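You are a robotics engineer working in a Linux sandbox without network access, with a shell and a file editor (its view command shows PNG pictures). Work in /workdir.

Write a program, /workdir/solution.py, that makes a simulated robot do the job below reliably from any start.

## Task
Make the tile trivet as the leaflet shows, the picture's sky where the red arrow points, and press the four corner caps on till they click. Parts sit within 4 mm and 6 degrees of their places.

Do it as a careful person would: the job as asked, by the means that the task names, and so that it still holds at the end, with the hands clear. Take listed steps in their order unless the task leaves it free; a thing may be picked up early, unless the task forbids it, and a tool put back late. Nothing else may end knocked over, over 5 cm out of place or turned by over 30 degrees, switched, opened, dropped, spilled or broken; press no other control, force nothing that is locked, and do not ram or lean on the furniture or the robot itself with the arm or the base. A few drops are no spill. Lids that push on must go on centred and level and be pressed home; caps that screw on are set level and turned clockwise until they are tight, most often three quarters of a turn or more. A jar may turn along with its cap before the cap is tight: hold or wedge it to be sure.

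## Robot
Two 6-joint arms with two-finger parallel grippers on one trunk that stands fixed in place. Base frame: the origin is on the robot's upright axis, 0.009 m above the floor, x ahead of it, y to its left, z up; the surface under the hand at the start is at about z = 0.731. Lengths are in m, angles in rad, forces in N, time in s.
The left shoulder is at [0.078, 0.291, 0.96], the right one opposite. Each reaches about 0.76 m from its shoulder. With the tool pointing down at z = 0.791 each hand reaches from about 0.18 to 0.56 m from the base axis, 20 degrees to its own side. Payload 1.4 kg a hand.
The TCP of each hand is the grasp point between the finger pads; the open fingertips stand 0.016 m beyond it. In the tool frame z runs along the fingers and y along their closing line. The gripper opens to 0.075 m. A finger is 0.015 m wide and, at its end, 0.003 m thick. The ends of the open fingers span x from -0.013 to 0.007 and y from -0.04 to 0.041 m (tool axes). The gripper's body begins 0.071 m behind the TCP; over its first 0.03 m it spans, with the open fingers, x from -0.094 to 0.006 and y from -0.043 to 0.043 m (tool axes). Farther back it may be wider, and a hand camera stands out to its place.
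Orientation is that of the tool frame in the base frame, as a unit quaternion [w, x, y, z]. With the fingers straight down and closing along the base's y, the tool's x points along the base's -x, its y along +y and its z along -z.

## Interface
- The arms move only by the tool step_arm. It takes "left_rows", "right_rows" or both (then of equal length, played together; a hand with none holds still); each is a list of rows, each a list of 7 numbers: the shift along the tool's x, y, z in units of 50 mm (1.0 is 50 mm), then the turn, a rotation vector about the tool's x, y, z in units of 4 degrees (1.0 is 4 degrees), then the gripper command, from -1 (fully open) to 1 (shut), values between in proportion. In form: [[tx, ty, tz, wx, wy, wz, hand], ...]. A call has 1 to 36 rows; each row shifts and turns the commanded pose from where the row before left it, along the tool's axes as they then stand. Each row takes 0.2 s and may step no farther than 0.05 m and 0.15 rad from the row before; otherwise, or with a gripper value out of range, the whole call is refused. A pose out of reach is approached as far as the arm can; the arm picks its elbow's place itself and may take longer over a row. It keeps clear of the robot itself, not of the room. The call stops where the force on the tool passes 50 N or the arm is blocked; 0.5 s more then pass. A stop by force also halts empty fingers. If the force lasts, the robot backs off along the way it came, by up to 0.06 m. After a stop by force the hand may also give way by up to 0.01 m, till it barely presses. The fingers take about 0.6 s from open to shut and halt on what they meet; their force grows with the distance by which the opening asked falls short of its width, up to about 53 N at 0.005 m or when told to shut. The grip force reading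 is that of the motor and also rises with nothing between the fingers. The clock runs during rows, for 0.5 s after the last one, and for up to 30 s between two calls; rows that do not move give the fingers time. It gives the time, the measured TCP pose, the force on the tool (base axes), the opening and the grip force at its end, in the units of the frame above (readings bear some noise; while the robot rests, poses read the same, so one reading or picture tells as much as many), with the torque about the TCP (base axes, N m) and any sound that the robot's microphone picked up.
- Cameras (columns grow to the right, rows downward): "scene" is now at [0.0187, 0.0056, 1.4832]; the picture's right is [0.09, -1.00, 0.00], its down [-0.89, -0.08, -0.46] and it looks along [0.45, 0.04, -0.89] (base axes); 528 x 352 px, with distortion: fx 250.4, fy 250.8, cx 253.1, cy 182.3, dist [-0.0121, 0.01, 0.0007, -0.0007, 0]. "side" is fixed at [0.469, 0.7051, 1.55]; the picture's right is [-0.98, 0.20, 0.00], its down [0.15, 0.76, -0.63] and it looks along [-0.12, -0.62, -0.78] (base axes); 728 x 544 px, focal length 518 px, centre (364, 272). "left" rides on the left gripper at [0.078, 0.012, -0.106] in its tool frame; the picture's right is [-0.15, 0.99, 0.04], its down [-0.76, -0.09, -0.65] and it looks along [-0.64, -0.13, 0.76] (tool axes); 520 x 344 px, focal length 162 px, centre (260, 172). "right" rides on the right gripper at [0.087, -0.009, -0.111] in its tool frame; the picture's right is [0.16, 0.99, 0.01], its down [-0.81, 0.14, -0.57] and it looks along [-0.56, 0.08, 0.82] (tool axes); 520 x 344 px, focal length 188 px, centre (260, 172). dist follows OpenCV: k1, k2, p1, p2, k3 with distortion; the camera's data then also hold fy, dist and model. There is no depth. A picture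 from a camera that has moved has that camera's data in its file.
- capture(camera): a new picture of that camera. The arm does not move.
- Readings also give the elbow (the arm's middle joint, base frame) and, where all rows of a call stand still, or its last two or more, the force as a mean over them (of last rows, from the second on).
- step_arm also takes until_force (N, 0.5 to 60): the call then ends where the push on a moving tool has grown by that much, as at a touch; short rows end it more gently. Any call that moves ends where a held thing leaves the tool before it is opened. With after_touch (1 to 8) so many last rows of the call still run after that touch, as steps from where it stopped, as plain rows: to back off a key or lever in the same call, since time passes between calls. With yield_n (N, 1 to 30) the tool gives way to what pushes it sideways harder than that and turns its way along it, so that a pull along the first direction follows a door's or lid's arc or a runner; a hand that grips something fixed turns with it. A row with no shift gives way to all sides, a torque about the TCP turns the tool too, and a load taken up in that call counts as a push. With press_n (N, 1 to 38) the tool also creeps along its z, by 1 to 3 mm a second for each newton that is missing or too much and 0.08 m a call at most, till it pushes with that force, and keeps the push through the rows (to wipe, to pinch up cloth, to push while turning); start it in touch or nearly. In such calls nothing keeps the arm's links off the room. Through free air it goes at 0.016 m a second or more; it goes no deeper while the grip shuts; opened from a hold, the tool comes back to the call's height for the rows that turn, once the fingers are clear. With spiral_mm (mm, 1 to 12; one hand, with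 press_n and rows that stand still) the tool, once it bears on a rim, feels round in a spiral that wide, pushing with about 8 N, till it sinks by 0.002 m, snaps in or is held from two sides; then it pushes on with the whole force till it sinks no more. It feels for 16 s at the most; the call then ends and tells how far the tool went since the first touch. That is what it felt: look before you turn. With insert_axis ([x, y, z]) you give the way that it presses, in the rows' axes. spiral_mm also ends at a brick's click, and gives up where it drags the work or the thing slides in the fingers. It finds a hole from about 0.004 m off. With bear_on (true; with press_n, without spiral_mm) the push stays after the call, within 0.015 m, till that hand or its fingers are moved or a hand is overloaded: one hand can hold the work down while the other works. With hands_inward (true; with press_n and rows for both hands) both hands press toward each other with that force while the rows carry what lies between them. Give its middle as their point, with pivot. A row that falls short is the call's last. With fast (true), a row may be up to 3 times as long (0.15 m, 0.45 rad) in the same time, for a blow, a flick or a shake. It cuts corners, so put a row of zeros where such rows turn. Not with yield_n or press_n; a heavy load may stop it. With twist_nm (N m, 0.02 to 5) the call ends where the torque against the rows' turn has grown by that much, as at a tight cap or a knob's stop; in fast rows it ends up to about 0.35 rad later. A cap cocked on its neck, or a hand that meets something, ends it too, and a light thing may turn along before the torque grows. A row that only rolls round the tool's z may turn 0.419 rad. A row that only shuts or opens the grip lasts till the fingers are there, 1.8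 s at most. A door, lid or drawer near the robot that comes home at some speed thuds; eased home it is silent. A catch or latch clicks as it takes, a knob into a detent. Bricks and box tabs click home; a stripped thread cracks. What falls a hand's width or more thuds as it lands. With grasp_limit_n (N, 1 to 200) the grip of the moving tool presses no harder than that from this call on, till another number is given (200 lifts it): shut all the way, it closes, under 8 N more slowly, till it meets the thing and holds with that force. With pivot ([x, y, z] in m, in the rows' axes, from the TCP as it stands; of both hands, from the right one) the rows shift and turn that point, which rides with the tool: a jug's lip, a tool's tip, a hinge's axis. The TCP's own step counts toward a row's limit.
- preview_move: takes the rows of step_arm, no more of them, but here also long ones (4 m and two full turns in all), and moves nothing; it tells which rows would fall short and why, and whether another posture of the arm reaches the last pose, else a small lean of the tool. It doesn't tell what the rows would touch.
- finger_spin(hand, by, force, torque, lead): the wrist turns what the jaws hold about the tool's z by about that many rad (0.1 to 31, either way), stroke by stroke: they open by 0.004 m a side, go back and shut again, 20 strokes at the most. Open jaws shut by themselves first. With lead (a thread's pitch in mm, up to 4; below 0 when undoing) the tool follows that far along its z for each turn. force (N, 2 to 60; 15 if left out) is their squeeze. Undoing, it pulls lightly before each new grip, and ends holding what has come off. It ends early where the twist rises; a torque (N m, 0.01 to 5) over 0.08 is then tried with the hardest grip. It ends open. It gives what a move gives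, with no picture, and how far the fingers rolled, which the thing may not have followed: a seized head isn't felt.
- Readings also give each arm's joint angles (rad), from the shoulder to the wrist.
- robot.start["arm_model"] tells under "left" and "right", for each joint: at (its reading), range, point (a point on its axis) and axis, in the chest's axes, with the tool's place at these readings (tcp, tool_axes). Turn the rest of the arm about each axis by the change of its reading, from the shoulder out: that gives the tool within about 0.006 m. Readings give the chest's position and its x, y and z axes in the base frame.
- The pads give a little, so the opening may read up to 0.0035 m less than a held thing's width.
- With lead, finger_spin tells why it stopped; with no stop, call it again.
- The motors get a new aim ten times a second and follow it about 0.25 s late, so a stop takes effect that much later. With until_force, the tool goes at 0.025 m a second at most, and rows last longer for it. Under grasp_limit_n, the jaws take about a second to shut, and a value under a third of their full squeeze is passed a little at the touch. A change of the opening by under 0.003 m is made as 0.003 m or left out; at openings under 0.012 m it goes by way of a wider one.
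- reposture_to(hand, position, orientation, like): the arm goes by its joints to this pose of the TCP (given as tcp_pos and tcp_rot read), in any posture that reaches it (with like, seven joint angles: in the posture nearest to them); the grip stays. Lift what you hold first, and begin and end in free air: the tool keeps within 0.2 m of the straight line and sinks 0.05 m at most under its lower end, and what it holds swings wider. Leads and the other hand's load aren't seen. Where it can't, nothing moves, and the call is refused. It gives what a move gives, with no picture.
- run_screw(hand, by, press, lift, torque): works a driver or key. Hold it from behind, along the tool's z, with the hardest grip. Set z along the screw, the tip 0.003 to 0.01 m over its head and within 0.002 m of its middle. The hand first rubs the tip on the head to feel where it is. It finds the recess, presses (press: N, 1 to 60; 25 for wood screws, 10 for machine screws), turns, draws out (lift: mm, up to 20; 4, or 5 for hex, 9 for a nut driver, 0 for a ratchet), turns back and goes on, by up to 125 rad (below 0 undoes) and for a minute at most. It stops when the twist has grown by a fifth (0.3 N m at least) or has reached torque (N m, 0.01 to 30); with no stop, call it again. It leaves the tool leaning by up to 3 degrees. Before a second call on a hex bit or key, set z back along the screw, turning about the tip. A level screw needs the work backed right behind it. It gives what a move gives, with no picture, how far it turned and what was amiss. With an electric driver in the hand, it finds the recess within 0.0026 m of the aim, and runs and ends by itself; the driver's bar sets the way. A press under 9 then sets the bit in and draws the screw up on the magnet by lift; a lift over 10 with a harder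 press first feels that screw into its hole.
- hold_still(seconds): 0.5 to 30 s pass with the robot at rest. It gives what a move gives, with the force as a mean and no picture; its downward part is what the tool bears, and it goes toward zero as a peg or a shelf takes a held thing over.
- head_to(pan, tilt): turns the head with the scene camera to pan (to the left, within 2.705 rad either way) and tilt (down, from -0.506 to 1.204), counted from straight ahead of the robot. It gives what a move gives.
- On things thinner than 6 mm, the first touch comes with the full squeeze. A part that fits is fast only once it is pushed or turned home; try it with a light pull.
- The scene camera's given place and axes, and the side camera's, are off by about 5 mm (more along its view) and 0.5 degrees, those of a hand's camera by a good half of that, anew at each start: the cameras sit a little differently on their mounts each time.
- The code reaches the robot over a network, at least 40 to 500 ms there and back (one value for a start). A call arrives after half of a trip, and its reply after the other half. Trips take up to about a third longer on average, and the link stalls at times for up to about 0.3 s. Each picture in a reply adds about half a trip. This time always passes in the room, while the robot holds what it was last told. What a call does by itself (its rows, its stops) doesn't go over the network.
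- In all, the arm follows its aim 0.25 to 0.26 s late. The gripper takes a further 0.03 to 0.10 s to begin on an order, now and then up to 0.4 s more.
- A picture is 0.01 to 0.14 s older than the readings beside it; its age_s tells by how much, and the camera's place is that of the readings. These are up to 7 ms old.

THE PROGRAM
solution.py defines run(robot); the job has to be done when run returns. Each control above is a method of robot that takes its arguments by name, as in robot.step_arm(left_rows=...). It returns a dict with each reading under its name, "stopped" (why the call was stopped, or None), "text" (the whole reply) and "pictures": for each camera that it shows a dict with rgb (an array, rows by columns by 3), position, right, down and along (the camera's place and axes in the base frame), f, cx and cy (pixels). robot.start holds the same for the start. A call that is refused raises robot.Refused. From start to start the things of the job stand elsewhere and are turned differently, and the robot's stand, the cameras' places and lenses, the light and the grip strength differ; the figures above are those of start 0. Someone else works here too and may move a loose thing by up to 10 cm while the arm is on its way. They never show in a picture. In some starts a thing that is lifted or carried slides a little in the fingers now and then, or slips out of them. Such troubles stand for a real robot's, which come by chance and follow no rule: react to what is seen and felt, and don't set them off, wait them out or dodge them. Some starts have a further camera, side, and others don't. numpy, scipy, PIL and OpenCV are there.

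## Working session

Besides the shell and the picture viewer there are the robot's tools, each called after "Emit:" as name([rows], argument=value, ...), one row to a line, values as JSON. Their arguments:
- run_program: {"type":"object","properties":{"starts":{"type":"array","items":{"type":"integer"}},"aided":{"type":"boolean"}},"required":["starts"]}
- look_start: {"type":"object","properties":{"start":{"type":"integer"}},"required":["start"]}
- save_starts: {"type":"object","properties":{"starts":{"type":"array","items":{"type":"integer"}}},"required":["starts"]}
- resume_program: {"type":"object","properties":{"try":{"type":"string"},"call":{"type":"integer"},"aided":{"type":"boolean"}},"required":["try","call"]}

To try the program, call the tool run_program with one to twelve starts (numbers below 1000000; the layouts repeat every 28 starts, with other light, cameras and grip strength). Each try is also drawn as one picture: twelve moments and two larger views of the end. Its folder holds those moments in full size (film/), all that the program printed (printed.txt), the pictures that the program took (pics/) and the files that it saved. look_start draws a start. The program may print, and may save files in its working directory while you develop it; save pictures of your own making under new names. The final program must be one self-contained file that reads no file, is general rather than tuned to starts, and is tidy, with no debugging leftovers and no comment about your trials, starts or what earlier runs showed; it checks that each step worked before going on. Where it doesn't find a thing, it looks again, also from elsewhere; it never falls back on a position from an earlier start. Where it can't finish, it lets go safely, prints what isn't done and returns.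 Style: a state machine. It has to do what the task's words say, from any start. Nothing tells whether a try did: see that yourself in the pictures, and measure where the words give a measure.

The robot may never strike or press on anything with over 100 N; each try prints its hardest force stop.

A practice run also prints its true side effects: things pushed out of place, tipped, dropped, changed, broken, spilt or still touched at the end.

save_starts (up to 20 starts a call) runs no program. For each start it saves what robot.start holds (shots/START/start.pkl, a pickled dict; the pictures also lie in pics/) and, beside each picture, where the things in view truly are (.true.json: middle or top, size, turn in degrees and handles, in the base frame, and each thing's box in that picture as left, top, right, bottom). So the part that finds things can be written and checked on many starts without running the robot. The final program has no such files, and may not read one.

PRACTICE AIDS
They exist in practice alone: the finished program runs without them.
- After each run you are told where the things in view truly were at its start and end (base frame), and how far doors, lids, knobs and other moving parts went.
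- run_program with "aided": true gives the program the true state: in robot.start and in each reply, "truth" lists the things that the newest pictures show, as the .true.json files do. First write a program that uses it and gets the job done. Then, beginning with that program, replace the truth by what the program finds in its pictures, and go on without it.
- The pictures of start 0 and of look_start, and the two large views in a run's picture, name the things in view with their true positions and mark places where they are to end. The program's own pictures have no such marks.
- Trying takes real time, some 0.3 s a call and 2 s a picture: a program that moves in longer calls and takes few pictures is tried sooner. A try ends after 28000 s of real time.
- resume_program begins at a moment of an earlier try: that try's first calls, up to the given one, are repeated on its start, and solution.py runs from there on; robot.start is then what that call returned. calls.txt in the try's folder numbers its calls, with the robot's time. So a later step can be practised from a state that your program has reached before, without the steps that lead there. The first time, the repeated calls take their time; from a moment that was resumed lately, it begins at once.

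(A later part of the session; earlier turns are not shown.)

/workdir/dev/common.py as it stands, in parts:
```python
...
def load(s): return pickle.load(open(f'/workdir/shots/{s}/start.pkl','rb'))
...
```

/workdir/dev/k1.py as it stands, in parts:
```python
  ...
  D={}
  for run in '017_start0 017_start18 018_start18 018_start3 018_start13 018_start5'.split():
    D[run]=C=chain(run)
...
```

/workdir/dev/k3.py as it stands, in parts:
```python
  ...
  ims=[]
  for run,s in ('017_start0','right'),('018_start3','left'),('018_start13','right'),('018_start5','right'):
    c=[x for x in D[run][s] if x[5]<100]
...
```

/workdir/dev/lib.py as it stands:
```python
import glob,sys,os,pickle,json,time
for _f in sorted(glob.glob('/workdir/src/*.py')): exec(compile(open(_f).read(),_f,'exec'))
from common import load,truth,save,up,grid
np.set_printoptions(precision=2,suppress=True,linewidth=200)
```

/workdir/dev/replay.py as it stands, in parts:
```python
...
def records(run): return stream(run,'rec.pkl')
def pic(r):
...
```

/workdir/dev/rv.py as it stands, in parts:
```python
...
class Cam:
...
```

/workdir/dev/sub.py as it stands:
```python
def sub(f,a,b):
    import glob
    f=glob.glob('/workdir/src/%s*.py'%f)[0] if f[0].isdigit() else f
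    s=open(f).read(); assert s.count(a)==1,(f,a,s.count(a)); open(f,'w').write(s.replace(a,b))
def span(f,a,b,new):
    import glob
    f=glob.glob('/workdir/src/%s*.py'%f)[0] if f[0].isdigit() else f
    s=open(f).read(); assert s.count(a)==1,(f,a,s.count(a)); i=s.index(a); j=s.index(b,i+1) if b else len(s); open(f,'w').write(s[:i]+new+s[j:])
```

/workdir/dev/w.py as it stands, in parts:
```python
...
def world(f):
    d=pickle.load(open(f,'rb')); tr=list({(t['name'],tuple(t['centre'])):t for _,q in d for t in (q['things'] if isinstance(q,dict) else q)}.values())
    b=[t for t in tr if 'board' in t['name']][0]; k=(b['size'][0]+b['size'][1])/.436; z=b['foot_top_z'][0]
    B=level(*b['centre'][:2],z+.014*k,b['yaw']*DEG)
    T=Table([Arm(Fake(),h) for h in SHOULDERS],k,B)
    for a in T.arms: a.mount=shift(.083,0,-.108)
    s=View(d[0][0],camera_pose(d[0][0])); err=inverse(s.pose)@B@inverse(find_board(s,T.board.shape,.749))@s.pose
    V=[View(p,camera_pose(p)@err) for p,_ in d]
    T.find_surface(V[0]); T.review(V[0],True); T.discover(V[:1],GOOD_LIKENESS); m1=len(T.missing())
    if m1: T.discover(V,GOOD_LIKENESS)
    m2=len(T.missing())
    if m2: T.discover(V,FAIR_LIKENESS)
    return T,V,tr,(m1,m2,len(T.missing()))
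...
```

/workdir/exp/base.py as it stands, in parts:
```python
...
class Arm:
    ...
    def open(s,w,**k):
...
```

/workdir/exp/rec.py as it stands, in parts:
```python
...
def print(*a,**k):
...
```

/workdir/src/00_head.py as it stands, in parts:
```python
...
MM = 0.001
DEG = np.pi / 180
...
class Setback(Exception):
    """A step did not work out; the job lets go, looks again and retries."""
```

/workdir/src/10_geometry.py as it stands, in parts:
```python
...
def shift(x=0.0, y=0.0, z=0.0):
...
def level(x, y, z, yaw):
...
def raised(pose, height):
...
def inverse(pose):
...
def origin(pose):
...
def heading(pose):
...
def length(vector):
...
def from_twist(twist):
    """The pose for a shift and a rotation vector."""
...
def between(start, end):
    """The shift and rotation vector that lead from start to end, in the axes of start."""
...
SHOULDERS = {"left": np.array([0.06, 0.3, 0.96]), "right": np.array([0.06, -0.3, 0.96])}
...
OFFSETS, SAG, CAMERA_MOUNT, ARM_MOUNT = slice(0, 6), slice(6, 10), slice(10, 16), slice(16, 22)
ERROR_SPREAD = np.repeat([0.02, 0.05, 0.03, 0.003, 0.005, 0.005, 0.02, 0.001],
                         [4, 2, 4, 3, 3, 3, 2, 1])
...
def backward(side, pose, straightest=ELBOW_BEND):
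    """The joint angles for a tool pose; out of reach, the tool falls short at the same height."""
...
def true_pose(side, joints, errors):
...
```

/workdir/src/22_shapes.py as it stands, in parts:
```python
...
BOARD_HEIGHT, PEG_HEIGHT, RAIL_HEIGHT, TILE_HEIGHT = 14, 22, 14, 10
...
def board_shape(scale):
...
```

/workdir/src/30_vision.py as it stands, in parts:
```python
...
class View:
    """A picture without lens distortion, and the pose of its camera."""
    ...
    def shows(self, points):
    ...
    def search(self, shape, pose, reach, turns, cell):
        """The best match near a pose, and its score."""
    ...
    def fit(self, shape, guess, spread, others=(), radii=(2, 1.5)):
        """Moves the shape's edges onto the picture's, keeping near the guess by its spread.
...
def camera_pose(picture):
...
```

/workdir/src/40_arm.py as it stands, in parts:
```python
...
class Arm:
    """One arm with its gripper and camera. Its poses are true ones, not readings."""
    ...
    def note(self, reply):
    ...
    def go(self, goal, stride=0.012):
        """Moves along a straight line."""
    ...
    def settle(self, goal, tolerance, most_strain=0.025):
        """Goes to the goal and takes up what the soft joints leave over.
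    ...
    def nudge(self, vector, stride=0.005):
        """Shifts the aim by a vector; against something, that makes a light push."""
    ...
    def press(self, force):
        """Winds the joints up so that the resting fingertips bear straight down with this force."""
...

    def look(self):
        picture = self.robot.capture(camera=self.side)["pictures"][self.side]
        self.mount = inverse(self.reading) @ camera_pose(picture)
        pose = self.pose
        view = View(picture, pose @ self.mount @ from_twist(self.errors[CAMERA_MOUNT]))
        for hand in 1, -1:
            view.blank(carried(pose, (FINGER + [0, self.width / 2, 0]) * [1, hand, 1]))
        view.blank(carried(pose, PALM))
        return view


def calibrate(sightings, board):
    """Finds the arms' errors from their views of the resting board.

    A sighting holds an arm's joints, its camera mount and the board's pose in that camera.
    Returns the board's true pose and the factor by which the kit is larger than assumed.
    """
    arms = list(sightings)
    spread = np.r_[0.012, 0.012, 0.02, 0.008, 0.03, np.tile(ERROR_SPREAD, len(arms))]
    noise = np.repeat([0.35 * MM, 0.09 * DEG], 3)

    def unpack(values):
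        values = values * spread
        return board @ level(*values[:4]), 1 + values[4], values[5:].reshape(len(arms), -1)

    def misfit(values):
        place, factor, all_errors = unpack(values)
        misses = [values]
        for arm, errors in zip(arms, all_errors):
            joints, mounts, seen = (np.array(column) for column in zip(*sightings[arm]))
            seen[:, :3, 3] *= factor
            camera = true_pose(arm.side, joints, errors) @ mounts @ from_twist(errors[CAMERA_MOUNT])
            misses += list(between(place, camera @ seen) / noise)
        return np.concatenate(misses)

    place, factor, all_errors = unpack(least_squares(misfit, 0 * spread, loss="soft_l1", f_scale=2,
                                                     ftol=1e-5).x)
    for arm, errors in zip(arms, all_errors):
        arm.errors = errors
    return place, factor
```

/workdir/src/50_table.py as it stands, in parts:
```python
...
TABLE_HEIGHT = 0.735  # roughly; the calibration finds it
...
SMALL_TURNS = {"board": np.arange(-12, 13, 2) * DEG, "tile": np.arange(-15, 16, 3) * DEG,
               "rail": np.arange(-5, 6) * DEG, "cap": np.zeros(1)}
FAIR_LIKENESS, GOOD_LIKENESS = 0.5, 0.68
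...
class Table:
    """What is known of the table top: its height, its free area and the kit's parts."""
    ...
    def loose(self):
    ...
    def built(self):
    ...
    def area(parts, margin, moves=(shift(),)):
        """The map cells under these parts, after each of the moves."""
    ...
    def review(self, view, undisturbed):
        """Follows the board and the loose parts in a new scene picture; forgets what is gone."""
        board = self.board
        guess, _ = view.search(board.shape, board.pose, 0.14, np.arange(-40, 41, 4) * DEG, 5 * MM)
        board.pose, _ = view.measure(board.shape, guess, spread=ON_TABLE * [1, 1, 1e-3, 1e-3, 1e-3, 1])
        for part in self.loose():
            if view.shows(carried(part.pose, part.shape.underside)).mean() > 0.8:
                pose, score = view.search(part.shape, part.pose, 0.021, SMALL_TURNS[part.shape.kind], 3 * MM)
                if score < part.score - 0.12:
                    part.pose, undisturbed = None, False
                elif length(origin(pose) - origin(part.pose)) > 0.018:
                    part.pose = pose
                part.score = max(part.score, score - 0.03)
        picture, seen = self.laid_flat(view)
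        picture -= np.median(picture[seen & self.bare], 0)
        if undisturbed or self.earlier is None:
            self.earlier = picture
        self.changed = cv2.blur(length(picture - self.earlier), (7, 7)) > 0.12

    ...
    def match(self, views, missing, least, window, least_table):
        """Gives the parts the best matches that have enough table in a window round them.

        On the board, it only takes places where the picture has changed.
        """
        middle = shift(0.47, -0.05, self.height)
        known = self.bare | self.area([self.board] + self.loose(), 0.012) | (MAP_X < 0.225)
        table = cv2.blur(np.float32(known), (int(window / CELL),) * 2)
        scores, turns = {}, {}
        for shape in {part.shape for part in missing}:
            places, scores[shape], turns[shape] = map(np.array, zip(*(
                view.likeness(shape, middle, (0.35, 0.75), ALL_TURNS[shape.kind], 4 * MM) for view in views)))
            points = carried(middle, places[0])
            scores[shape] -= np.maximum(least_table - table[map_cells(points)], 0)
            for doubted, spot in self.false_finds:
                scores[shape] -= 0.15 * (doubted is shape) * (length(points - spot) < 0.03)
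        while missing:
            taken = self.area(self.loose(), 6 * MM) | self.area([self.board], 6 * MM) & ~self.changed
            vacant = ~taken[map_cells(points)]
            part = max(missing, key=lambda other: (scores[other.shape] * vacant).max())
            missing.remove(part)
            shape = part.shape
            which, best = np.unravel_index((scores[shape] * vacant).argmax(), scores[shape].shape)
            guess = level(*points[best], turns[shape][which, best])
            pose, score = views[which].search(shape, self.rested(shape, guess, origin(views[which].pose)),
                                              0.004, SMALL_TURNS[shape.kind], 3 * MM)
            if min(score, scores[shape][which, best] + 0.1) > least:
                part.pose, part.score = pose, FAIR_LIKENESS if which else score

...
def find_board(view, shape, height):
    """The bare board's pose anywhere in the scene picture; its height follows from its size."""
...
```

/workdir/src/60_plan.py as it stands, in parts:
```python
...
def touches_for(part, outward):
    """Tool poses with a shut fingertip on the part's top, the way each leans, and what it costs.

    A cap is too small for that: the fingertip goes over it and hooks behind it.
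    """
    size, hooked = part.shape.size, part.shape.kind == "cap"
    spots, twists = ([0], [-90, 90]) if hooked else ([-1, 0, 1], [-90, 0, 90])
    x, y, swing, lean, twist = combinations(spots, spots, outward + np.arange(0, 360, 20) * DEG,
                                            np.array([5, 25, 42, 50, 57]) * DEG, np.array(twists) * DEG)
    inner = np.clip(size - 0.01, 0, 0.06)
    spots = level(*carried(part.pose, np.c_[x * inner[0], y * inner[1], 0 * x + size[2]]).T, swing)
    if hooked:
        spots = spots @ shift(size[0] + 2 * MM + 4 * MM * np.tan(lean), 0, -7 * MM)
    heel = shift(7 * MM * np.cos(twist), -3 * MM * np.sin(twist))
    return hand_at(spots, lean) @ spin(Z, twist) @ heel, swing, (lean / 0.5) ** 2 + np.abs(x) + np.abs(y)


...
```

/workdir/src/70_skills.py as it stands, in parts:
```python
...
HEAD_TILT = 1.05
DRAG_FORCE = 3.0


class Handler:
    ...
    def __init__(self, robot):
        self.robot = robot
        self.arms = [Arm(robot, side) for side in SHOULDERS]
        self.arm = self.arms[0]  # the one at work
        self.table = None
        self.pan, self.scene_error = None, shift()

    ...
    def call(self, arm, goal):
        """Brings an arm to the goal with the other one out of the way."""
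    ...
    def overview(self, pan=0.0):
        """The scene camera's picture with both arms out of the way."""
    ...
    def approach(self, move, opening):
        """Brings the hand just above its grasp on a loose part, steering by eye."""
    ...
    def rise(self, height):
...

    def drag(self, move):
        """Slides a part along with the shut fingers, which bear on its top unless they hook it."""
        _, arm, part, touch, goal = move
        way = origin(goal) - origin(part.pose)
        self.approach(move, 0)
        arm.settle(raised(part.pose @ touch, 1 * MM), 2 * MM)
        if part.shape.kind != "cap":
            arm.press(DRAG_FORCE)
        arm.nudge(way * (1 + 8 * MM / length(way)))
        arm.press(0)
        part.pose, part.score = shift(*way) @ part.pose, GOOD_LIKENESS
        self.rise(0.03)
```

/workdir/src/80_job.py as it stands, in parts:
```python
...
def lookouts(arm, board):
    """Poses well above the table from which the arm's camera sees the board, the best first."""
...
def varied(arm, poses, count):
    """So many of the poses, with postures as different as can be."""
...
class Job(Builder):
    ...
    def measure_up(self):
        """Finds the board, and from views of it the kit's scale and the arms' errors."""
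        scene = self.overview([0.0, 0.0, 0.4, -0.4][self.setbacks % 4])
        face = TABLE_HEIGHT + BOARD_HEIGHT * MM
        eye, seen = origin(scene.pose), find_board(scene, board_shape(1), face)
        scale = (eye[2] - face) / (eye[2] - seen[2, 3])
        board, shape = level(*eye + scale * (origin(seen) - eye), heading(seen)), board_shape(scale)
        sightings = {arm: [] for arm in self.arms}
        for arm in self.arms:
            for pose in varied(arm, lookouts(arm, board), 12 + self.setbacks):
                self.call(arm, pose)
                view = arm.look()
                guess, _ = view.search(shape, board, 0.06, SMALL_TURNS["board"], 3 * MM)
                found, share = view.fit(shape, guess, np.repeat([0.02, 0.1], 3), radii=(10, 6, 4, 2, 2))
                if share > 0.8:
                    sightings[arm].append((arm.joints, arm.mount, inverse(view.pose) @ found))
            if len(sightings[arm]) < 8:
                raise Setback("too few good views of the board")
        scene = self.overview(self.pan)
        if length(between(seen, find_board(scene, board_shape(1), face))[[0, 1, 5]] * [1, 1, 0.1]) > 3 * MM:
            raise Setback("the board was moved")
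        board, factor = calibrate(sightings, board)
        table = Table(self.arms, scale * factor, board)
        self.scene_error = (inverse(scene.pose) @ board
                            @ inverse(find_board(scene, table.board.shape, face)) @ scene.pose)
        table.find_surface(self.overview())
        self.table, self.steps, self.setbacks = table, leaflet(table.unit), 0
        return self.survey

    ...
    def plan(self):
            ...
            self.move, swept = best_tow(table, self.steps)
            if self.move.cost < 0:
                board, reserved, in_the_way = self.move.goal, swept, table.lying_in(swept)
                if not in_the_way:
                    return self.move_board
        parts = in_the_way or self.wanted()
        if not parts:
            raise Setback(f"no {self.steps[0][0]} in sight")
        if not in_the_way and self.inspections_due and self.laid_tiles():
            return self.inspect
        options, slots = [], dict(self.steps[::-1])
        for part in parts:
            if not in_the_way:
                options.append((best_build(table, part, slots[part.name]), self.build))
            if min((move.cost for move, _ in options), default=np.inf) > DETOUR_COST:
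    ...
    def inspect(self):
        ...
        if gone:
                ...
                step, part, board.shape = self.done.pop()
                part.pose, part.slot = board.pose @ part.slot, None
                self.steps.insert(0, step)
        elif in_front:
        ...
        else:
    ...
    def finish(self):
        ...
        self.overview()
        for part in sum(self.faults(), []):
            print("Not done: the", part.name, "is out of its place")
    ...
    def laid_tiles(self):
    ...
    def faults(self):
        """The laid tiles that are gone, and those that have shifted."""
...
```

View /workdir/v/a.png

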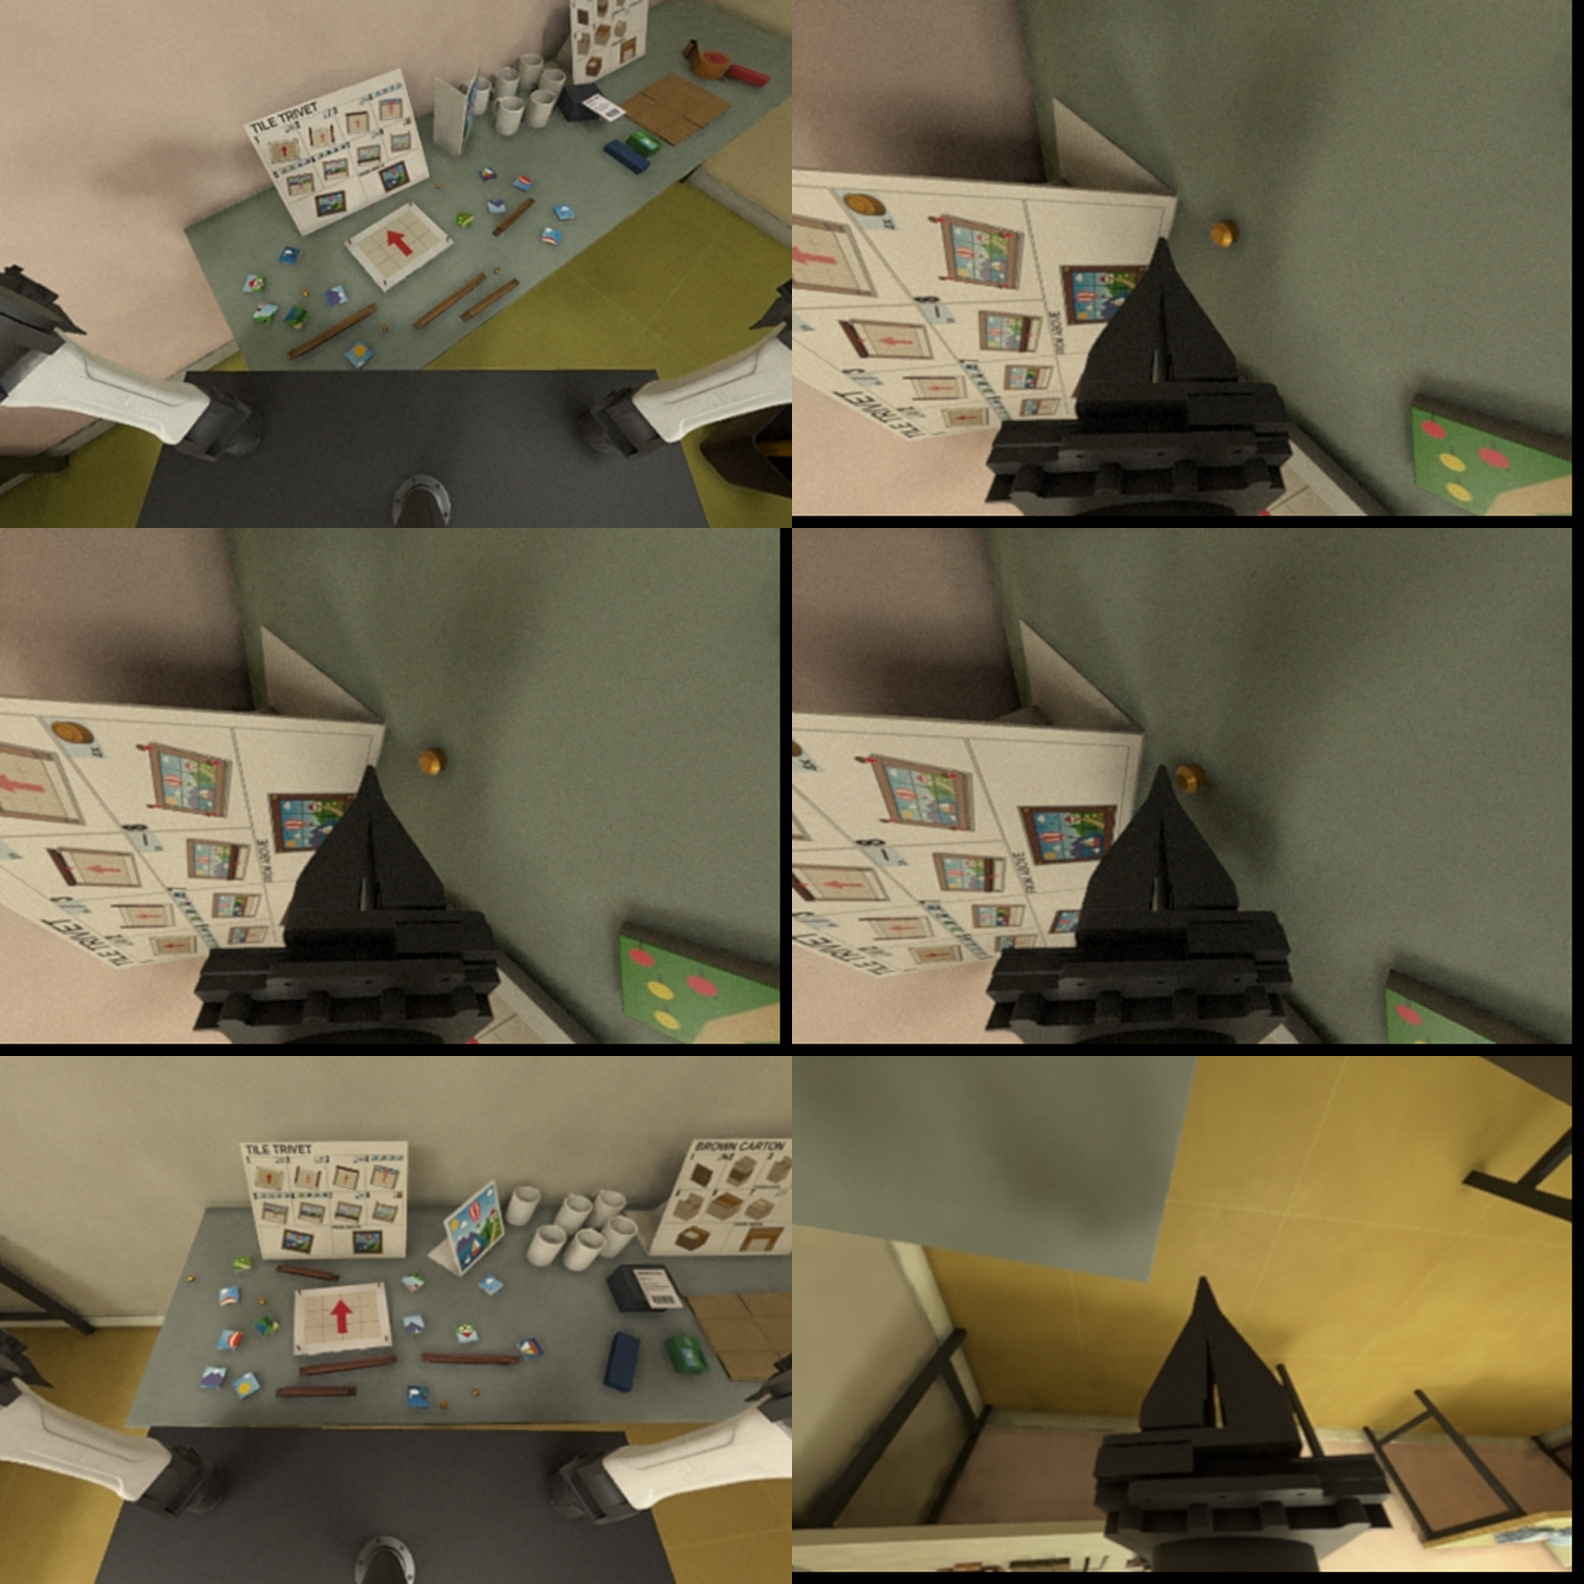

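```bash
cd /workdir && cat > /tmp/ed3.py <<'EOF'
import sys; sys.path.insert(0,'/workdir/dev')
from sub import *
span('70','    def drag(self, move):',None,'''    def drag(self, move):
        """Slides a part along with the shut fingers bearing on it."""
        _, arm, part, touch, goal = move
        way = origin(goal) - origin(part.pose)
        self.approach(move, 0)
        arm.settle(raised(part.pose @ touch, 8 * MM), 2 * MM)
        arm.go(part.pose @ touch)
        arm.press(DRAG_FORCE[part.shape.kind])
        arm.nudge(way * (1 + 4 * MM / length(way)))
        arm.press(0)
        part.pose, part.score = shift(*way) @ part.pose, GOOD_LIKENESS
        self.rise(0.03)
''')
sub('70','DRAG_FORCE = 3.0\n','DRAG_FORCE = {"rail": 3.0, "tile": 3.0, "cap": 1.0}\n')
sub('60','4 * MM * np.tan(lean)','6 * MM * np.tan(lean)')
span('80','        sightings = {arm: [] for arm in self.arms}','        self.scene_error =','''        looks = []
        for arm in self.arms:
            for pose in varied(arm, lookouts(arm, board), 12 + self.setbacks):
                self.call(arm, pose)
                looks.append((arm, arm.joints, arm.look()))
        scene = self.overview(self.pan)
        if length(between(seen, find_board(scene, board_shape(1), face))[[0, 1, 5]] * [1, 1, 0.1]) > 3 * MM:
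            raise Setback("the board was moved")
        for least in 1, 3, 8:  # each round makes the board easier to find in the next
            board, factor = calibrate(sightings_in(looks, board_shape(scale), board, least), board)
            scale *= factor
        table = Table(self.arms, scale, board)
''')
sub('80','''        board, shape = level(*eye + scale * (origin(seen) - eye), heading(seen)), board_shape(scale)
''','''        board = level(*eye + scale * (origin(seen) - eye), heading(seen))
''')
sub('40','''    def look(self):
''','''    def camera_at(self, joints, errors):
        return true_pose(self.side, joints, errors) @ self.mount @ from_twist(errors[CAMERA_MOUNT])

    def look(self):
''')
sub('40','''        pose = self.pose
        view = View(picture, pose @ self.mount @ from_twist(self.errors[CAMERA_MOUNT]))
''','''        pose, view = self.pose, View(picture, self.camera_at(self.joints, self.errors))
''')
sub('40','''def calibrate(sightings, board):
    """Finds the arms' errors from their views of the resting board.

    A sighting holds an arm's joints, its camera mount and the board's pose in that camera.
''','''def sightings_in(looks, shape, board, least):
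    """For each arm, its joints and the board's pose in its camera wherever it saw the board well."""
    sightings = {arm: [] for arm, _, _ in looks}
    for arm, joints, view in looks:
        view.pose = arm.camera_at(joints, arm.errors)
        guess, _ = view.search(shape, board, 0.06, SMALL_TURNS["board"], 3 * MM)
        found, share = view.fit(shape, guess, np.repeat([0.02, 0.1], 3), radii=(10, 6, 4, 2, 2))
        if share > 0.8:
            sightings[arm].append((joints, inverse(view.pose) @ found))
    if min(map(len, sightings.values())) < least:
        raise Setback("too few good views of the board")
    return sightings


def calibrate(sightings, board):
    """Finds the arms' errors from their sightings of the resting board.

''')
sub('40','''            joints, mounts, seen = (np.array(column) for column in zip(*sightings[arm]))
            seen[:, :3, 3] *= factor
            camera = true_pose(arm.side, joints, errors) @ mounts @ from_twist(errors[CAMERA_MOUNT])
            misses += list(between(place, camera @ seen) / noise)
''','''            joints, seen = map(np.array, zip(*sightings[arm]))
            seen[:, :3, 3] *= factor
            misses += list(between(place, arm.camera_at(joints, errors) @ seen) / noise)
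''')
sub('50','''        for part in self.loose():
            if view.shows(''','''        for part in self.built():
            part.pose = board.pose @ part.slot
        for part in self.loose():
            if view.shows(''')
sub('50','''            taken = self.area(self.loose(), 6 * MM) | self.area([self.board], 6 * MM) & ~self.changed
''','''            taken = self.area(self.loose() + capped, 6 * MM) | self.area([self.board], 6 * MM) & ~self.changed
''')
sub('50','''        while missing:
''','''        capped = [part for part in self.built() if part.shape.kind == "cap"]
        while missing:
''')
sub('80','if not in_the_way and self.inspections_due and self.laid_tiles():','if not in_the_way and self.inspections_due and self.laid_tiles() and self.steps[0][0] != "cap":')
sub('80','''                part.pose, part.slot = board.pose @ part.slot, None
''','''                part.slot = None
''')
sub('80','for part in sum(self.faults(), []):','for part in self.faults()[0]:')
EOF
python /tmp/ed3.py; cd dev; cat > cal4.py <<'EOF'
from rv import *
for run in sys.argv[1:]:
    R=records(run); 
    class Rb: start=R[0][3]
    arms={s:Arm(Rb,s) for s in SHOULDERS}; cam=Cam(); looks=[]; scene=None; seen_=set()
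    for n,name,k,r in R[:86]:
        if name=='step_arm':
            for s,a in arms.items():
                if s+'_rows' in k: a.note(r)
        if name=='capture':
            c,cam.p=pic(r)
            if c in arms:
                a=arms[c]; a.robot=cam; v=a.look()
                if c in seen_: looks.append((a,a.joints,v))
                seen_.add(c)
            elif scene is None: scene=View(cam.p,camera_pose(cam.p))
    face = TABLE_HEIGHT + BOARD_HEIGHT * MM
    eye, seen = origin(scene.pose), find_board(scene, board_shape(1), face)
    scale = (eye[2] - face) / (eye[2] - seen[2, 3])
    board = level(*eye + scale * (origin(seen) - eye), heading(seen)); t=time.time()
    for least in 1,3,8:
        S=sightings_in(looks, board_shape(scale), board, least); board,f=calibrate(S,board); scale*=f
        print(run,[len(v) for v in S.values()],origin(board)/MM,round(scale,4),round(time.time()-t))
    for a in arms.values(): print(np.round(a.errors/ERROR_SPREAD,1))
EOF
python cal4.py 022_start14 022_start3
```

```text
022_start14 [12, 5] [532.05  -9.72 763.7 ] 0.9436 6
022_start14 [12, 12] [528.68 -13.52 758.36] 0.9476 13
022_start14 [12, 12] [527.95 -15.93 758.15] 0.9476 19
[-0.8 -1.3  0.3 -1.5 -0.5  0.4  0.2  0.1  2.4 -0.7 -1.   0.3  0.7  0.5 -0.1  0.2 -1.6  0.9  0.7  0.5  0.4 -0. ]
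[-0.8 -1.3 -1.3  7.5  0.1 -0.9  0.6  0.5  7.3 -1.9  0.5 -2.  -0.9 -0.6  0.7  0.4  1.7 -0.8 -0.7  0.3  0.1 -0. ]
022_start3 [12, 11] [516.45  56.19 745.76] 0.9556 6
022_start3 [12, 12] [515.63  55.16 745.89] 0.9551 13
022_start3 [12, 12] [515.64  54.47 745.9 ] 0.9551 19
[-0.1 -0.3  0.3  0.7 -0.2  0.1  0.2  0.   3.5 -0.3 -0.4  0.7 -0.7 -1.1 -0.8 -0.6 -0.4  0.2 -0.1  0.3 -0.2 -0. ]
[-0.4  0.7 -0.5  3.3  0.   0.5  0.3  0.1  4.  -3.4 -0.6 -0.6  0.6  0.1 -0.6 -0.4  0.4 -0.2  0.1  0.2 -0.8 -0. ]
```

```bash
cd /workdir && grep -h -E 'CAL (left|right)' runs/01[78]*/log.txt runs/02*/log.txt | sed 's/.*\[//; s/\]//' | python -c "
import sys,numpy as np
a=np.array([l.split() for l in sys.stdin],float); np.set_printoptions(precision=1,suppress=True,linewidth=200); print(len(a)); print(a.mean(0)); print(a.std(0)); print(a[:,[3,8,9]].T)"
```

```text
22
[-0.   0.1 -0.1  1.2 -0.  -0.3  0.3  0.3  3.3 -1.7 -0.4  0.4 -0.2 -0.2 -0.1  0.   0.1 -0.  -0.   0.  -0.8  0. ]
[0.3 0.4 0.3 1.7 0.4 0.7 0.1 0.3 1.2 0.8 0.6 0.6 1.  0.5 0.4 0.4 1.1 0.2 0.3 0.2 0.3 0. ]
[[-0.2  2.   2.4  2.9 -0.7  1.9  2.3  2.8  0.6  3.2  0.1  1.1 -0.5  3.   2.3  0.3 -0.6  1.9  2.2 -3.7  0.7  3. ]
 [ 2.7  3.8  2.   1.8  1.7  5.3  3.1  2.4  4.9  3.2  1.7  5.7  2.8  3.8  3.   4.   1.6  4.2  4.2  2.1  4.4  3.2]
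 [-1.8 -2.  -1.6 -0.9 -2.4 -2.2 -2.1 -1.4 -0.6 -2.2 -1.9 -2.  -2.4 -2.3 -2.6 -0.8 -2.8 -1.9 -1.4 -0.4  0.1 -2.5]]
```

```bash
cd /workdir && python - <<'EOF'
import sys; sys.path.insert(0,'/workdir/dev')
from sub import *
sub('80','''            board, factor = calibrate(sightings_in(looks, board_shape(scale), board, least), board)
            scale *= factor
        table = Table(self.arms, scale, board)
''','''            board, factor = calibrate(sightings_in(looks, board_shape(scale), board, least), rough)
        table = Table(self.arms, scale * factor, board)
''')
sub('80','        board = level(*eye + scale','        board = rough = level(*eye + scale')
EOF
cd dev; cat > cal5.py <<'EOF'
from rv import *
import lib
from multiprocessing import Pool
def one(run):
    R=records(run); 
    class Rb: start=R[0][3]
    arms={s:Arm(Rb,s) for s in SHOULDERS}; cam=Cam(); looks=[]; scene=None; seen_=set()
    tr=R[0][3]['truth']; b=[t for t in (tr['things'] if isinstance(tr,dict) else tr) if 'board' in t['name']][0]; k0=(b['size'][0]+b['size'][1])/.436
    for n,name,k,r in R[:86]:
        if name=='step_arm':
            for s,a in arms.items():
                if s+'_rows' in k: a.note(r)
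        if name=='capture':
            c,cam.p=pic(r)
            if c in arms:
                a=arms[c]; a.robot=cam; v=a.look()
                if c in seen_: looks.append((a,a.joints,v))
                seen_.add(c)
            elif scene is None: scene=View(cam.p,camera_pose(cam.p))
    face = TABLE_HEIGHT + BOARD_HEIGHT * MM
    eye, seen = origin(scene.pose), find_board(scene, board_shape(1), face)
    scale = (eye[2] - face) / (eye[2] - seen[2, 3])
    board = rough= level(*eye + scale * (origin(seen) - eye), heading(seen)); t=time.time()
    for least in 1,3:
        S=sightings_in(looks, board_shape(scale), board, least); board,f=calibrate(S,rough)
    out=[]; E0=ERROR_SPREAD.copy()
    for v in 0,1:
        if v: ERROR_SPREAD[[3,8,9]]=.05,.15,.1
        board,f=calibrate(S,rough); res=[]
        for a in S:
            j,s=map(np.array,zip(*S[a])); s[:,:3,3]*=f; res+=list(between(board,a.camera_at(j,a.errors)@s)/np.repeat([MM,DEG],3))
        out+=[*np.std(res,0),(scale*f-k0)*100,(board[2,3]-b['foot_top_z'][0]-.014*k0)*1000]
    out+=[x for a in S for x in a.errors[[3,8,9]]]
    ERROR_SPREAD[:]=E0
    return out
rs=['022_start14','022_start3','022_start13','022_start22','021_start7','021_start25','018_start5','018_start18']
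with Pool(2) as p: print(np.array(p.map(one,rs)))
EOF
nproc; OMP_NUM_THREADS=1 python cal5.py
```

```text
2
[[ 1.61  4.02  0.92  0.13  0.12  0.11  0.5   2.56  1.61  3.97  0.95  0.14  0.11  0.11  0.45  2.6  -0.03  0.1  -0.04  0.15  0.26 -0.08]
 [ 0.44  1.05  0.44  0.12  0.12  0.09  0.1   1.63  0.43  1.04  0.44  0.11  0.11  0.09  0.    2.14  0.02  0.13 -0.02  0.07  0.16 -0.12]
 [ 0.38  0.4   0.39  0.1   0.08  0.09 -0.48  5.89  0.38  0.38  0.38  0.09  0.07  0.09 -0.56  5.96 -0.01  0.07 -0.1   0.04  0.15 -0.07]
 [ 0.53  0.6   0.46  0.13  0.09  0.08  0.27  2.02  0.54  0.59  0.49  0.12  0.09  0.07  0.16  2.3   0.05  0.21 -0.06 -0.07  0.08 -0.05]
 [ 0.62  0.55  0.5   0.15  0.1   0.12 -0.01  1.43  0.6   0.56  0.51  0.14  0.1   0.12 -0.1   1.98  0.05  0.13 -0.09  0.01  0.13 -0.04]
 [ 0.47  0.38  0.49  0.12  0.1   0.11 -0.25  2.81  0.47  0.38  0.49  0.11  0.1   0.11 -0.33  3.09 -0.01  0.09 -0.1   0.06  0.13 -0.08]
 [ 0.31  0.31  0.47  0.14  0.09  0.09 -0.31  5.79  0.31  0.3   0.47  0.13  0.08  0.09 -0.38  5.62  0.    0.05 -0.1   0.02  0.21 -0.08]
 [ 0.5   0.48  0.46  0.13  0.11  0.06  0.24  4.9   0.48  0.49  0.46  0.11  0.1   0.07  0.09  4.98  0.05  0.12 -0.1   0.06  0.16 -0.08]]
```

```bash
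cd /workdir/dev && sed 's/^    ERROR_SPREAD\[:\]=E0/    ERROR_SPREAD[:]=E0; print(np.c_[np.array(res),np.array([j for a in S for j,_ in S[a]])].round(1))/; s/^rs=.*/rs=["022_start14","022_start3"]/' cal5.py > /tmp/c.py && PYTHONPATH=. python /tmp/c.py | head -50
```

```text
Traceback (most recent call last):
  File "/tmp/c.py", line 1, in <module>
    from rv import *
  File "/workdir/dev/rv.py", line 1, in <module>
    from lib import *
  File "/workdir/dev/lib.py", line 2, in <module>
    for _f in sorted(glob.glob('/workdir/src/*.py')): exec(compile(open(_f).read(),_f,'exec'))
                                                      ~~~~^^^^^^^^^^^^^^^^^^^^^^^^^^^^^^^^^^^^
  File "/workdir/src/00_head.py", line 12, in <module>
    import cv2
ModuleNotFoundError: No module named 'cv2'
```

```bash
cd /workdir/dev && cp /tmp/c.py cal6.py && python cal6.py | head -50
```

```text
[[-0.5  0.2 -0.5  0.1  0.2  0.1 -0.7  0.8  1.2  1.2  0.3 -1.9]
 [ 0.   0.1  0.3  0.2  0.  -0.2 -0.2  0.7  1.1  1.  -0.7 -1.8]
 [-0.1  0.2 -0.1  0.1  0.1  0.  -0.5  0.2  2.3  0.3  0.1 -1.7]
 [-0.2 -0.1 -0.   0.  -0.1  0.  -0.3  0.2  1.9  0.6 -0.5 -1.2]
 [ 0.8  0.1  0.9  0.2 -0.1 -0.1 -0.5  1.1  0.8  1.3 -0.3 -1. ]
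 [-0.1  0.5  0.1 -0.1 -0.2  0.1 -0.6  0.7  1.4  0.8  0.1 -0.4]
 [ 0.1 -0.1  0.  -0.1 -0.1  0.  -0.9  1.   0.8  1.3  0.3  0.1]
 [ 0.3 -0.6 -0.6 -0.1 -0.1 -0.  -0.1  0.7  1.5  0.7 -0.4  0.2]
 [-0.  -0.1 -0.4 -0.1  0.3 -0.  -0.3  0.8  0.9  1.4 -0.3  1.5]
 [ 0.5 -0.1  0.4 -0.1  0.1 -0.1 -0.6  0.3  2.1  0.4  0.   1.7]
 [-0.1  0.5  0.6 -0.2  0.1  0.1 -0.6  0.4  1.6  1.3  0.2  1.8]
 [-0.6 -0.7 -0.4  0.1 -0.1  0.1 -0.8  0.9  0.9  1.1  0.6  1.9]
 [-0.3 -1.1  0.6 -0.   0.  -0.1  0.9  0.9  0.8  1.2 -0.5 -1.7]
 [-0.8  0.7 -0.7  0.  -0.  -0.1  0.4  0.3  2.   0.4  0.2 -1.7]
 [ 0.4  0.2  0.2 -0.  -0.1 -0.1  0.8  0.4  1.7  0.8 -0.4 -1.6]
 [ 0.7  0.3 -0.4 -0.1  0.1 -0.1  0.2  0.9  0.9  1.3  0.3 -1. ]
 [-0.4 -1.5  0.4  0.   0.1  0.   0.6  0.6  1.3  0.7  0.1 -0.1]
 [ 0.1  1.4 -0.5  0.  -0.   0.1  0.8  1.1  0.7  1.2  0.3  0. ]
 [ 0.2 -0.2 -0.2  0.2 -0.1  0.   1.   1.1  0.7  1.3 -0.3  0.1]
 [-0.4 -0.7  0.7 -0.1  0.1  0.1  1.   0.7  1.4  0.6 -0.4  0.2]
 [-0.7  0.2 -0.   0.1  0.1  0.   0.5  0.5  1.5  0.8  0.4  1.5]
 [ 0.5  0.1  0.5 -0.1 -0.  -0.   0.7  0.5  1.9  0.5 -0.2  1.6]
 [-0.1 -1.9 -0.1 -0.1  0.   0.   0.8  0.6  1.4  1.2 -0.3  1.7]
 [ 0.8  3.8 -0.3  0.1 -0.1  0.2  0.5  1.1  0.7  1.1  0.4  1.8]]
[[-0.  -0.7 -0.3  0.2 -0.  -0.2 -0.3  1.   0.9  1.1 -0.6 -1.8]
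 [ 0.2  0.2 -0.3  0.   0.  -0.  -0.4  0.4  1.6  1.  -0.4 -1.8]
 [ 0.1 -0.4 -0.3 -0.   0.  -0.2 -0.7  0.4  2.   0.3  0.2 -1.7]
 [ 0.1  0.6  1.   0.1  0.1 -0.  -0.7  1.   0.8  1.4  0.1 -1.5]
 [ 0.3 -0.3  0.1  0.1 -0.3 -0.1 -0.5  0.7  1.4  0.7 -0.1 -0.1]
 [-0.5  1.  -1.1  0.  -0.1  0.1 -0.9  0.8  1.1  0.9  0.2  0. ]
 [-0.5 -0.1  0.2 -0.2  0.3  0.1 -0.2  1.   1.   1.2 -0.3  1. ]
 [ 0.1 -0.3  0.2 -0.1  0.1  0.1 -0.7  0.5  1.5  1.1  0.7  1. ]
 [-0.3 -0.8  0.6 -0.1 -0.1  0.  -0.5  1.1  0.8  0.8  0.1  1.6]
 [ 0.2  0.5  0.6 -0.1 -0.   0.2 -0.6  0.3  2.   0.7  0.1  1.8]
 [-0.2  0.6 -0.2  0.  -0.1 -0.  -0.8  1.   0.7  1.4  0.5  1.8]
 [ 0.3  0.  -0.5  0.1  0.1  0.  -0.5  0.6  1.3  1.2 -0.2  1.9]
 [-0.  -3.5  0.4  0.   0.  -0.   0.8  0.8  1.1  1.4 -0.5 -1.9]
 [ 4.9 13.9  0.5  0.1  0.1 -0.3  0.5  1.1  0.8  0.9 -0.  -1.9]
 [-4.4 -0.7  0.9 -0.2 -0.2  0.   0.2  0.3  2.   0.4  0.3 -1.5]
 [-0.  -0.7  1.2  0.1 -0.1 -0.   0.7  0.4  1.8  0.6 -0.5 -1.3]
 [ 2.1 11.3 -0.7  0.   0.1 -0.   0.1  1.   0.8  1.4  0.3 -0.8]
 [-2.8 -0.8 -0.5 -0.1  0.1  0.2  0.2  0.6  1.5  0.7  0.2 -0.1]
 [ 1.1  0.4 -1.1  0.2 -0.1 -0.1  0.6  0.8  1.1  0.9 -0.  -0.1]
 [-0.7 -1.9  0.   0.  -0.1 -0.   0.9  0.5  1.7  0.4 -0.3  0.3]
 [-1.   2.  -3.1 -0.4 -0.  -0.1  0.5  0.8  1.3  0.4  0.4  1.1]
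 [ 1.6 -3.5  2.  -0.1  0.   0.   0.8  0.6  1.3  1.3 -0.2  1.6]
 [-0.7  0.4 -0.3 -0.1  0.   0.1  0.5  0.4  2.   0.4 -0.2  1.8]
 [ 0.4  6.4 -0.2  0.2  0.1  0.   0.3  0.8  1.1  1.1  0.7  1.8]]
[[ 1.61  4.02  0.92  0.13  0.12  0.11  0.5   2.56  1.61  3.97  0.95  0.14  0.11  0.11  0.45  2.6  -0.03  0.1  -0.04  0.15  0.26 -0.08]
 [ 0.44  1.05  0.44  0.12  0.12  0.09  0.1   1.63  0.43  1.04  0.44  0.11  0.11  0.09  0.    2.14  0.02  0.13 -0.02  0.07  0.16 -0.12]]
```

```bash
cd /workdir/dev && cat > cal7.py <<'EOF'
from rv import *
from multiprocessing import Pool
def one(run):
    R=records(run); 
    class Rb: start=R[0][3]
    arms={s:Arm(Rb,s) for s in SHOULDERS}; cam=Cam(); looks=[]; scene=None; seen_=set(); J={}; last={}
    tr=R[0][3]['truth']; b=[t for t in (tr['things'] if isinstance(tr,dict) else tr) if 'board' in t['name']][0]; k0=(b['size'][0]+b['size'][1])/.436
    for n,name,k,r in R[:86]:
        if name=='step_arm':
            for s,a in arms.items():
                if s+'_rows' in k: a.note(r); last[s]=r
        if name=='capture':
            c,cam.p=pic(r)
            if c in arms:
                a=arms[c]; a.robot=cam; v=a.look()
                if c in seen_: looks.append((a,a.joints,v)); J[a.joints.tobytes()]=(last[c][c+'_joint angles'] if c+'_joint angles' in last[c] else last[c][c+'_joint_angles'],a.reading,last[c][c+'_contact_force'])
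                seen_.add(c)
    board=rough=level(*b['centre'][:2],b['foot_top_z'][0]+.014*k0,b['yaw']*DEG)
    for least in 1,3:
        S=sightings_in(looks, board_shape(k0), board, least); board,f=calibrate(S,rough)
    return run,rough,k0,{a.side:(a.mount,[(j,s,*J[j.tobytes()]) for j,s in S[a]]) for a in S}
rs=['022_start14','022_start3','022_start13','022_start22','021_start7','021_start25','018_start5','018_start18','017_start0']
with Pool(2) as p: pickle.dump(p.map(one,rs),open('cal7.pkl','wb'))
EOF
OMP_NUM_THREADS=1 python cal7.py; cat > cal8.py <<'EOF'
from lib import *
D=pickle.load(open('cal7.pkl','rb'))
for run,B,k,A in D[:2]:
  for side in ['right']:
    m,L=A[side]
    for j,s,jr,rd,F in L:
        T=B@inverse(s)@inverse(m); jr=np.delete(jr,2)
        print(j.round(1),(backward(side,T)-j).round(3)*1000,((origin(T)-origin(rd))/MM).round(0),np.round(jr,2),np.round(F))
EOF
python cal8.py
```

```text
[ 0.8  0.8  1.1  1.4 -0.5 -1.9] [ -39.   78. -125.  137.   -5.   10.] [  6. -17.   0.] [0.83 0.76 1.14 1.38 2.06 1.88] [-2. -2. -1.]
[ 0.5  1.1  0.8  0.9 -0.  -1.9] [   2.  104. -193.  230.    7.  -35.] [-17.  -8. -15.] [0.49 1.11 0.75 0.88 1.62 1.85] [5. 2. 0.]
[ 0.2  0.3  2.   0.4  0.3 -1.5] [ -20.   85. -118.  163.   15.  -21.] [ 1. -6. -9.] [0.23 0.31 1.96 0.44 1.28 1.52] [ 1. -0.  0.]
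[ 0.7  0.4  1.8  0.6 -0.5 -1.3] [-38.  60. -68. 106.  24.   8.] [  0. -14. -11.] [0.69 0.35 1.79 0.63 2.11 1.31] [-2. -1. -1.]
[ 0.1  1.   0.8  1.4  0.3 -0.8] [   6.   71. -135.  188.    5.  -43.] [-17.   2.   7.] [0.1  0.98 0.82 1.36 1.29 0.83] [-3. -0. -0.]
[ 0.2  0.6  1.5  0.7  0.2 -0.1] [ -14.   72. -110.  171.   15.  -28.] [-12.  -5.  -5.] [0.2  0.58 1.48 0.69 1.33 0.14] [1. 0. 0.]
[ 0.6  0.8  1.1  0.9 -0.  -0.1] [ -27.   61. -106.  175.   21.  -10.] [-11. -19.  -2.] [0.6  0.81 1.15 0.9  1.61 0.11] [-2. -2. -0.]
[ 0.9  0.5  1.7  0.4 -0.3  0.3] [-57.  22. -24. 115.  40.  18.] [  3. -31. -11.] [ 0.93  0.52  1.69  0.42  1.88 -0.34] [-1. -1. -0.]
[0.5 0.8 1.3 0.4 0.4 1.1] [ -32.   69. -119.  202.   28.   -6.] [-10. -20. -18.] [ 0.45  0.82  1.34  0.35  1.2  -1.11] [-3. -2.  1.]
[ 0.8  0.6  1.3  1.3 -0.2  1.6] [-62.  61. -99. 141.  -2.  25.] [  8. -27.   3.] [ 0.8   0.6   1.33  1.3   1.82 -1.63] [ 1. -0.  0.]
[ 0.5  0.4  2.   0.4 -0.2  1.8] [-60.  60. -93. 153.  26.  20.] [  1. -22.  -9.] [ 0.54  0.39  2.04  0.38  1.72 -1.75] [0. 0. 1.]
[0.3 0.8 1.1 1.1 0.7 1.8] [ -24.  100. -157.  220.    4.   -1.] [-14. -14.  -8.] [ 0.26  0.76  1.12  1.14  0.91 -1.8 ] [-2. -0. -1.]
[ 0.9  0.9  0.8  1.2 -0.5 -1.7] [-22.  57. -79.  81.  -1.  50.] [  2. -13.  -9.] [0.86 0.94 0.82 1.24 2.1  1.75] [ 1.  1. -1.]
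[ 0.4  0.3  2.   0.4  0.2 -1.7] [-16.  49. -60.  87.   3.  41.] [  1.  -8. -10.] [0.4  0.33 1.96 0.39 1.35 1.68] [-0. -0.  0.]
[ 0.8  0.4  1.7  0.8 -0.4 -1.6] [-25.  35. -35.  58.   2.  51.] [  1. -14.  -7.] [0.77 0.42 1.74 0.8  1.95 1.62] [-1. -1.  1.]
[ 0.2  0.9  0.9  1.3  0.3 -1. ] [  -6.   75. -124.  115.   -5.   31.] [-4. -5. -3.] [0.23 0.94 0.89 1.3  1.3  0.96] [-1. -1. -1.]
[ 0.6  0.6  1.3  0.7  0.1 -0.1] [-18.  66. -92. 100.  -3.  43.] [  4. -10. -11.] [0.63 0.63 1.29 0.65 1.51 0.09] [1. 1. 1.]
[0.8 1.1 0.7 1.2 0.3 0. ] [ -18.   86. -143.  131.  -14.   41.] [  5. -15.  -6.] [ 0.77  1.06  0.74  1.17  1.27 -0.01] [-2. -1.  0.]
[ 1.   1.1  0.7  1.3 -0.3  0.1] [ -27.   83. -140.  119.   -8.   51.] [ 10. -15.  -2.] [ 1.    1.1   0.71  1.31  1.9  -0.13] [ 2.  2. -0.]
[ 1.   0.7  1.4  0.6 -0.4  0.2] [-28.  44. -49.  65.  -0.  56.] [ 11. -14.  -9.] [ 1.03  0.7   1.4   0.57  1.93 -0.24] [1. 1. 0.]
[0.5 0.5 1.5 0.8 0.4 1.5] [-12.  61. -87.  94.  -7.  35.] [ 4. -7. -5.] [ 0.46  0.55  1.52  0.84  1.21 -1.51] [-0.  1. -0.]
[ 0.7  0.5  1.9  0.5 -0.2  1.6] [-23.  48. -57.  65.   3.  49.] [ 6. -6. -7.] [ 0.7   0.47  1.91  0.46  1.76 -1.6 ] [-1. -0.  0.]
[ 0.8  0.6  1.4  1.2 -0.3  1.7] [-23.  55. -72.  69.  -5.  46.] [ 7. -6. -4.] [ 0.79  0.61  1.38  1.21  1.85 -1.75] [-1. -0.  1.]
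[0.5 1.1 0.7 1.1 0.4 1.8] [ -10.  103. -183.  152.   -4.   30.] [-0. -8. -9.] [ 0.5   1.05  0.73  1.07  1.15 -1.84] [2. 0. 0.]
```

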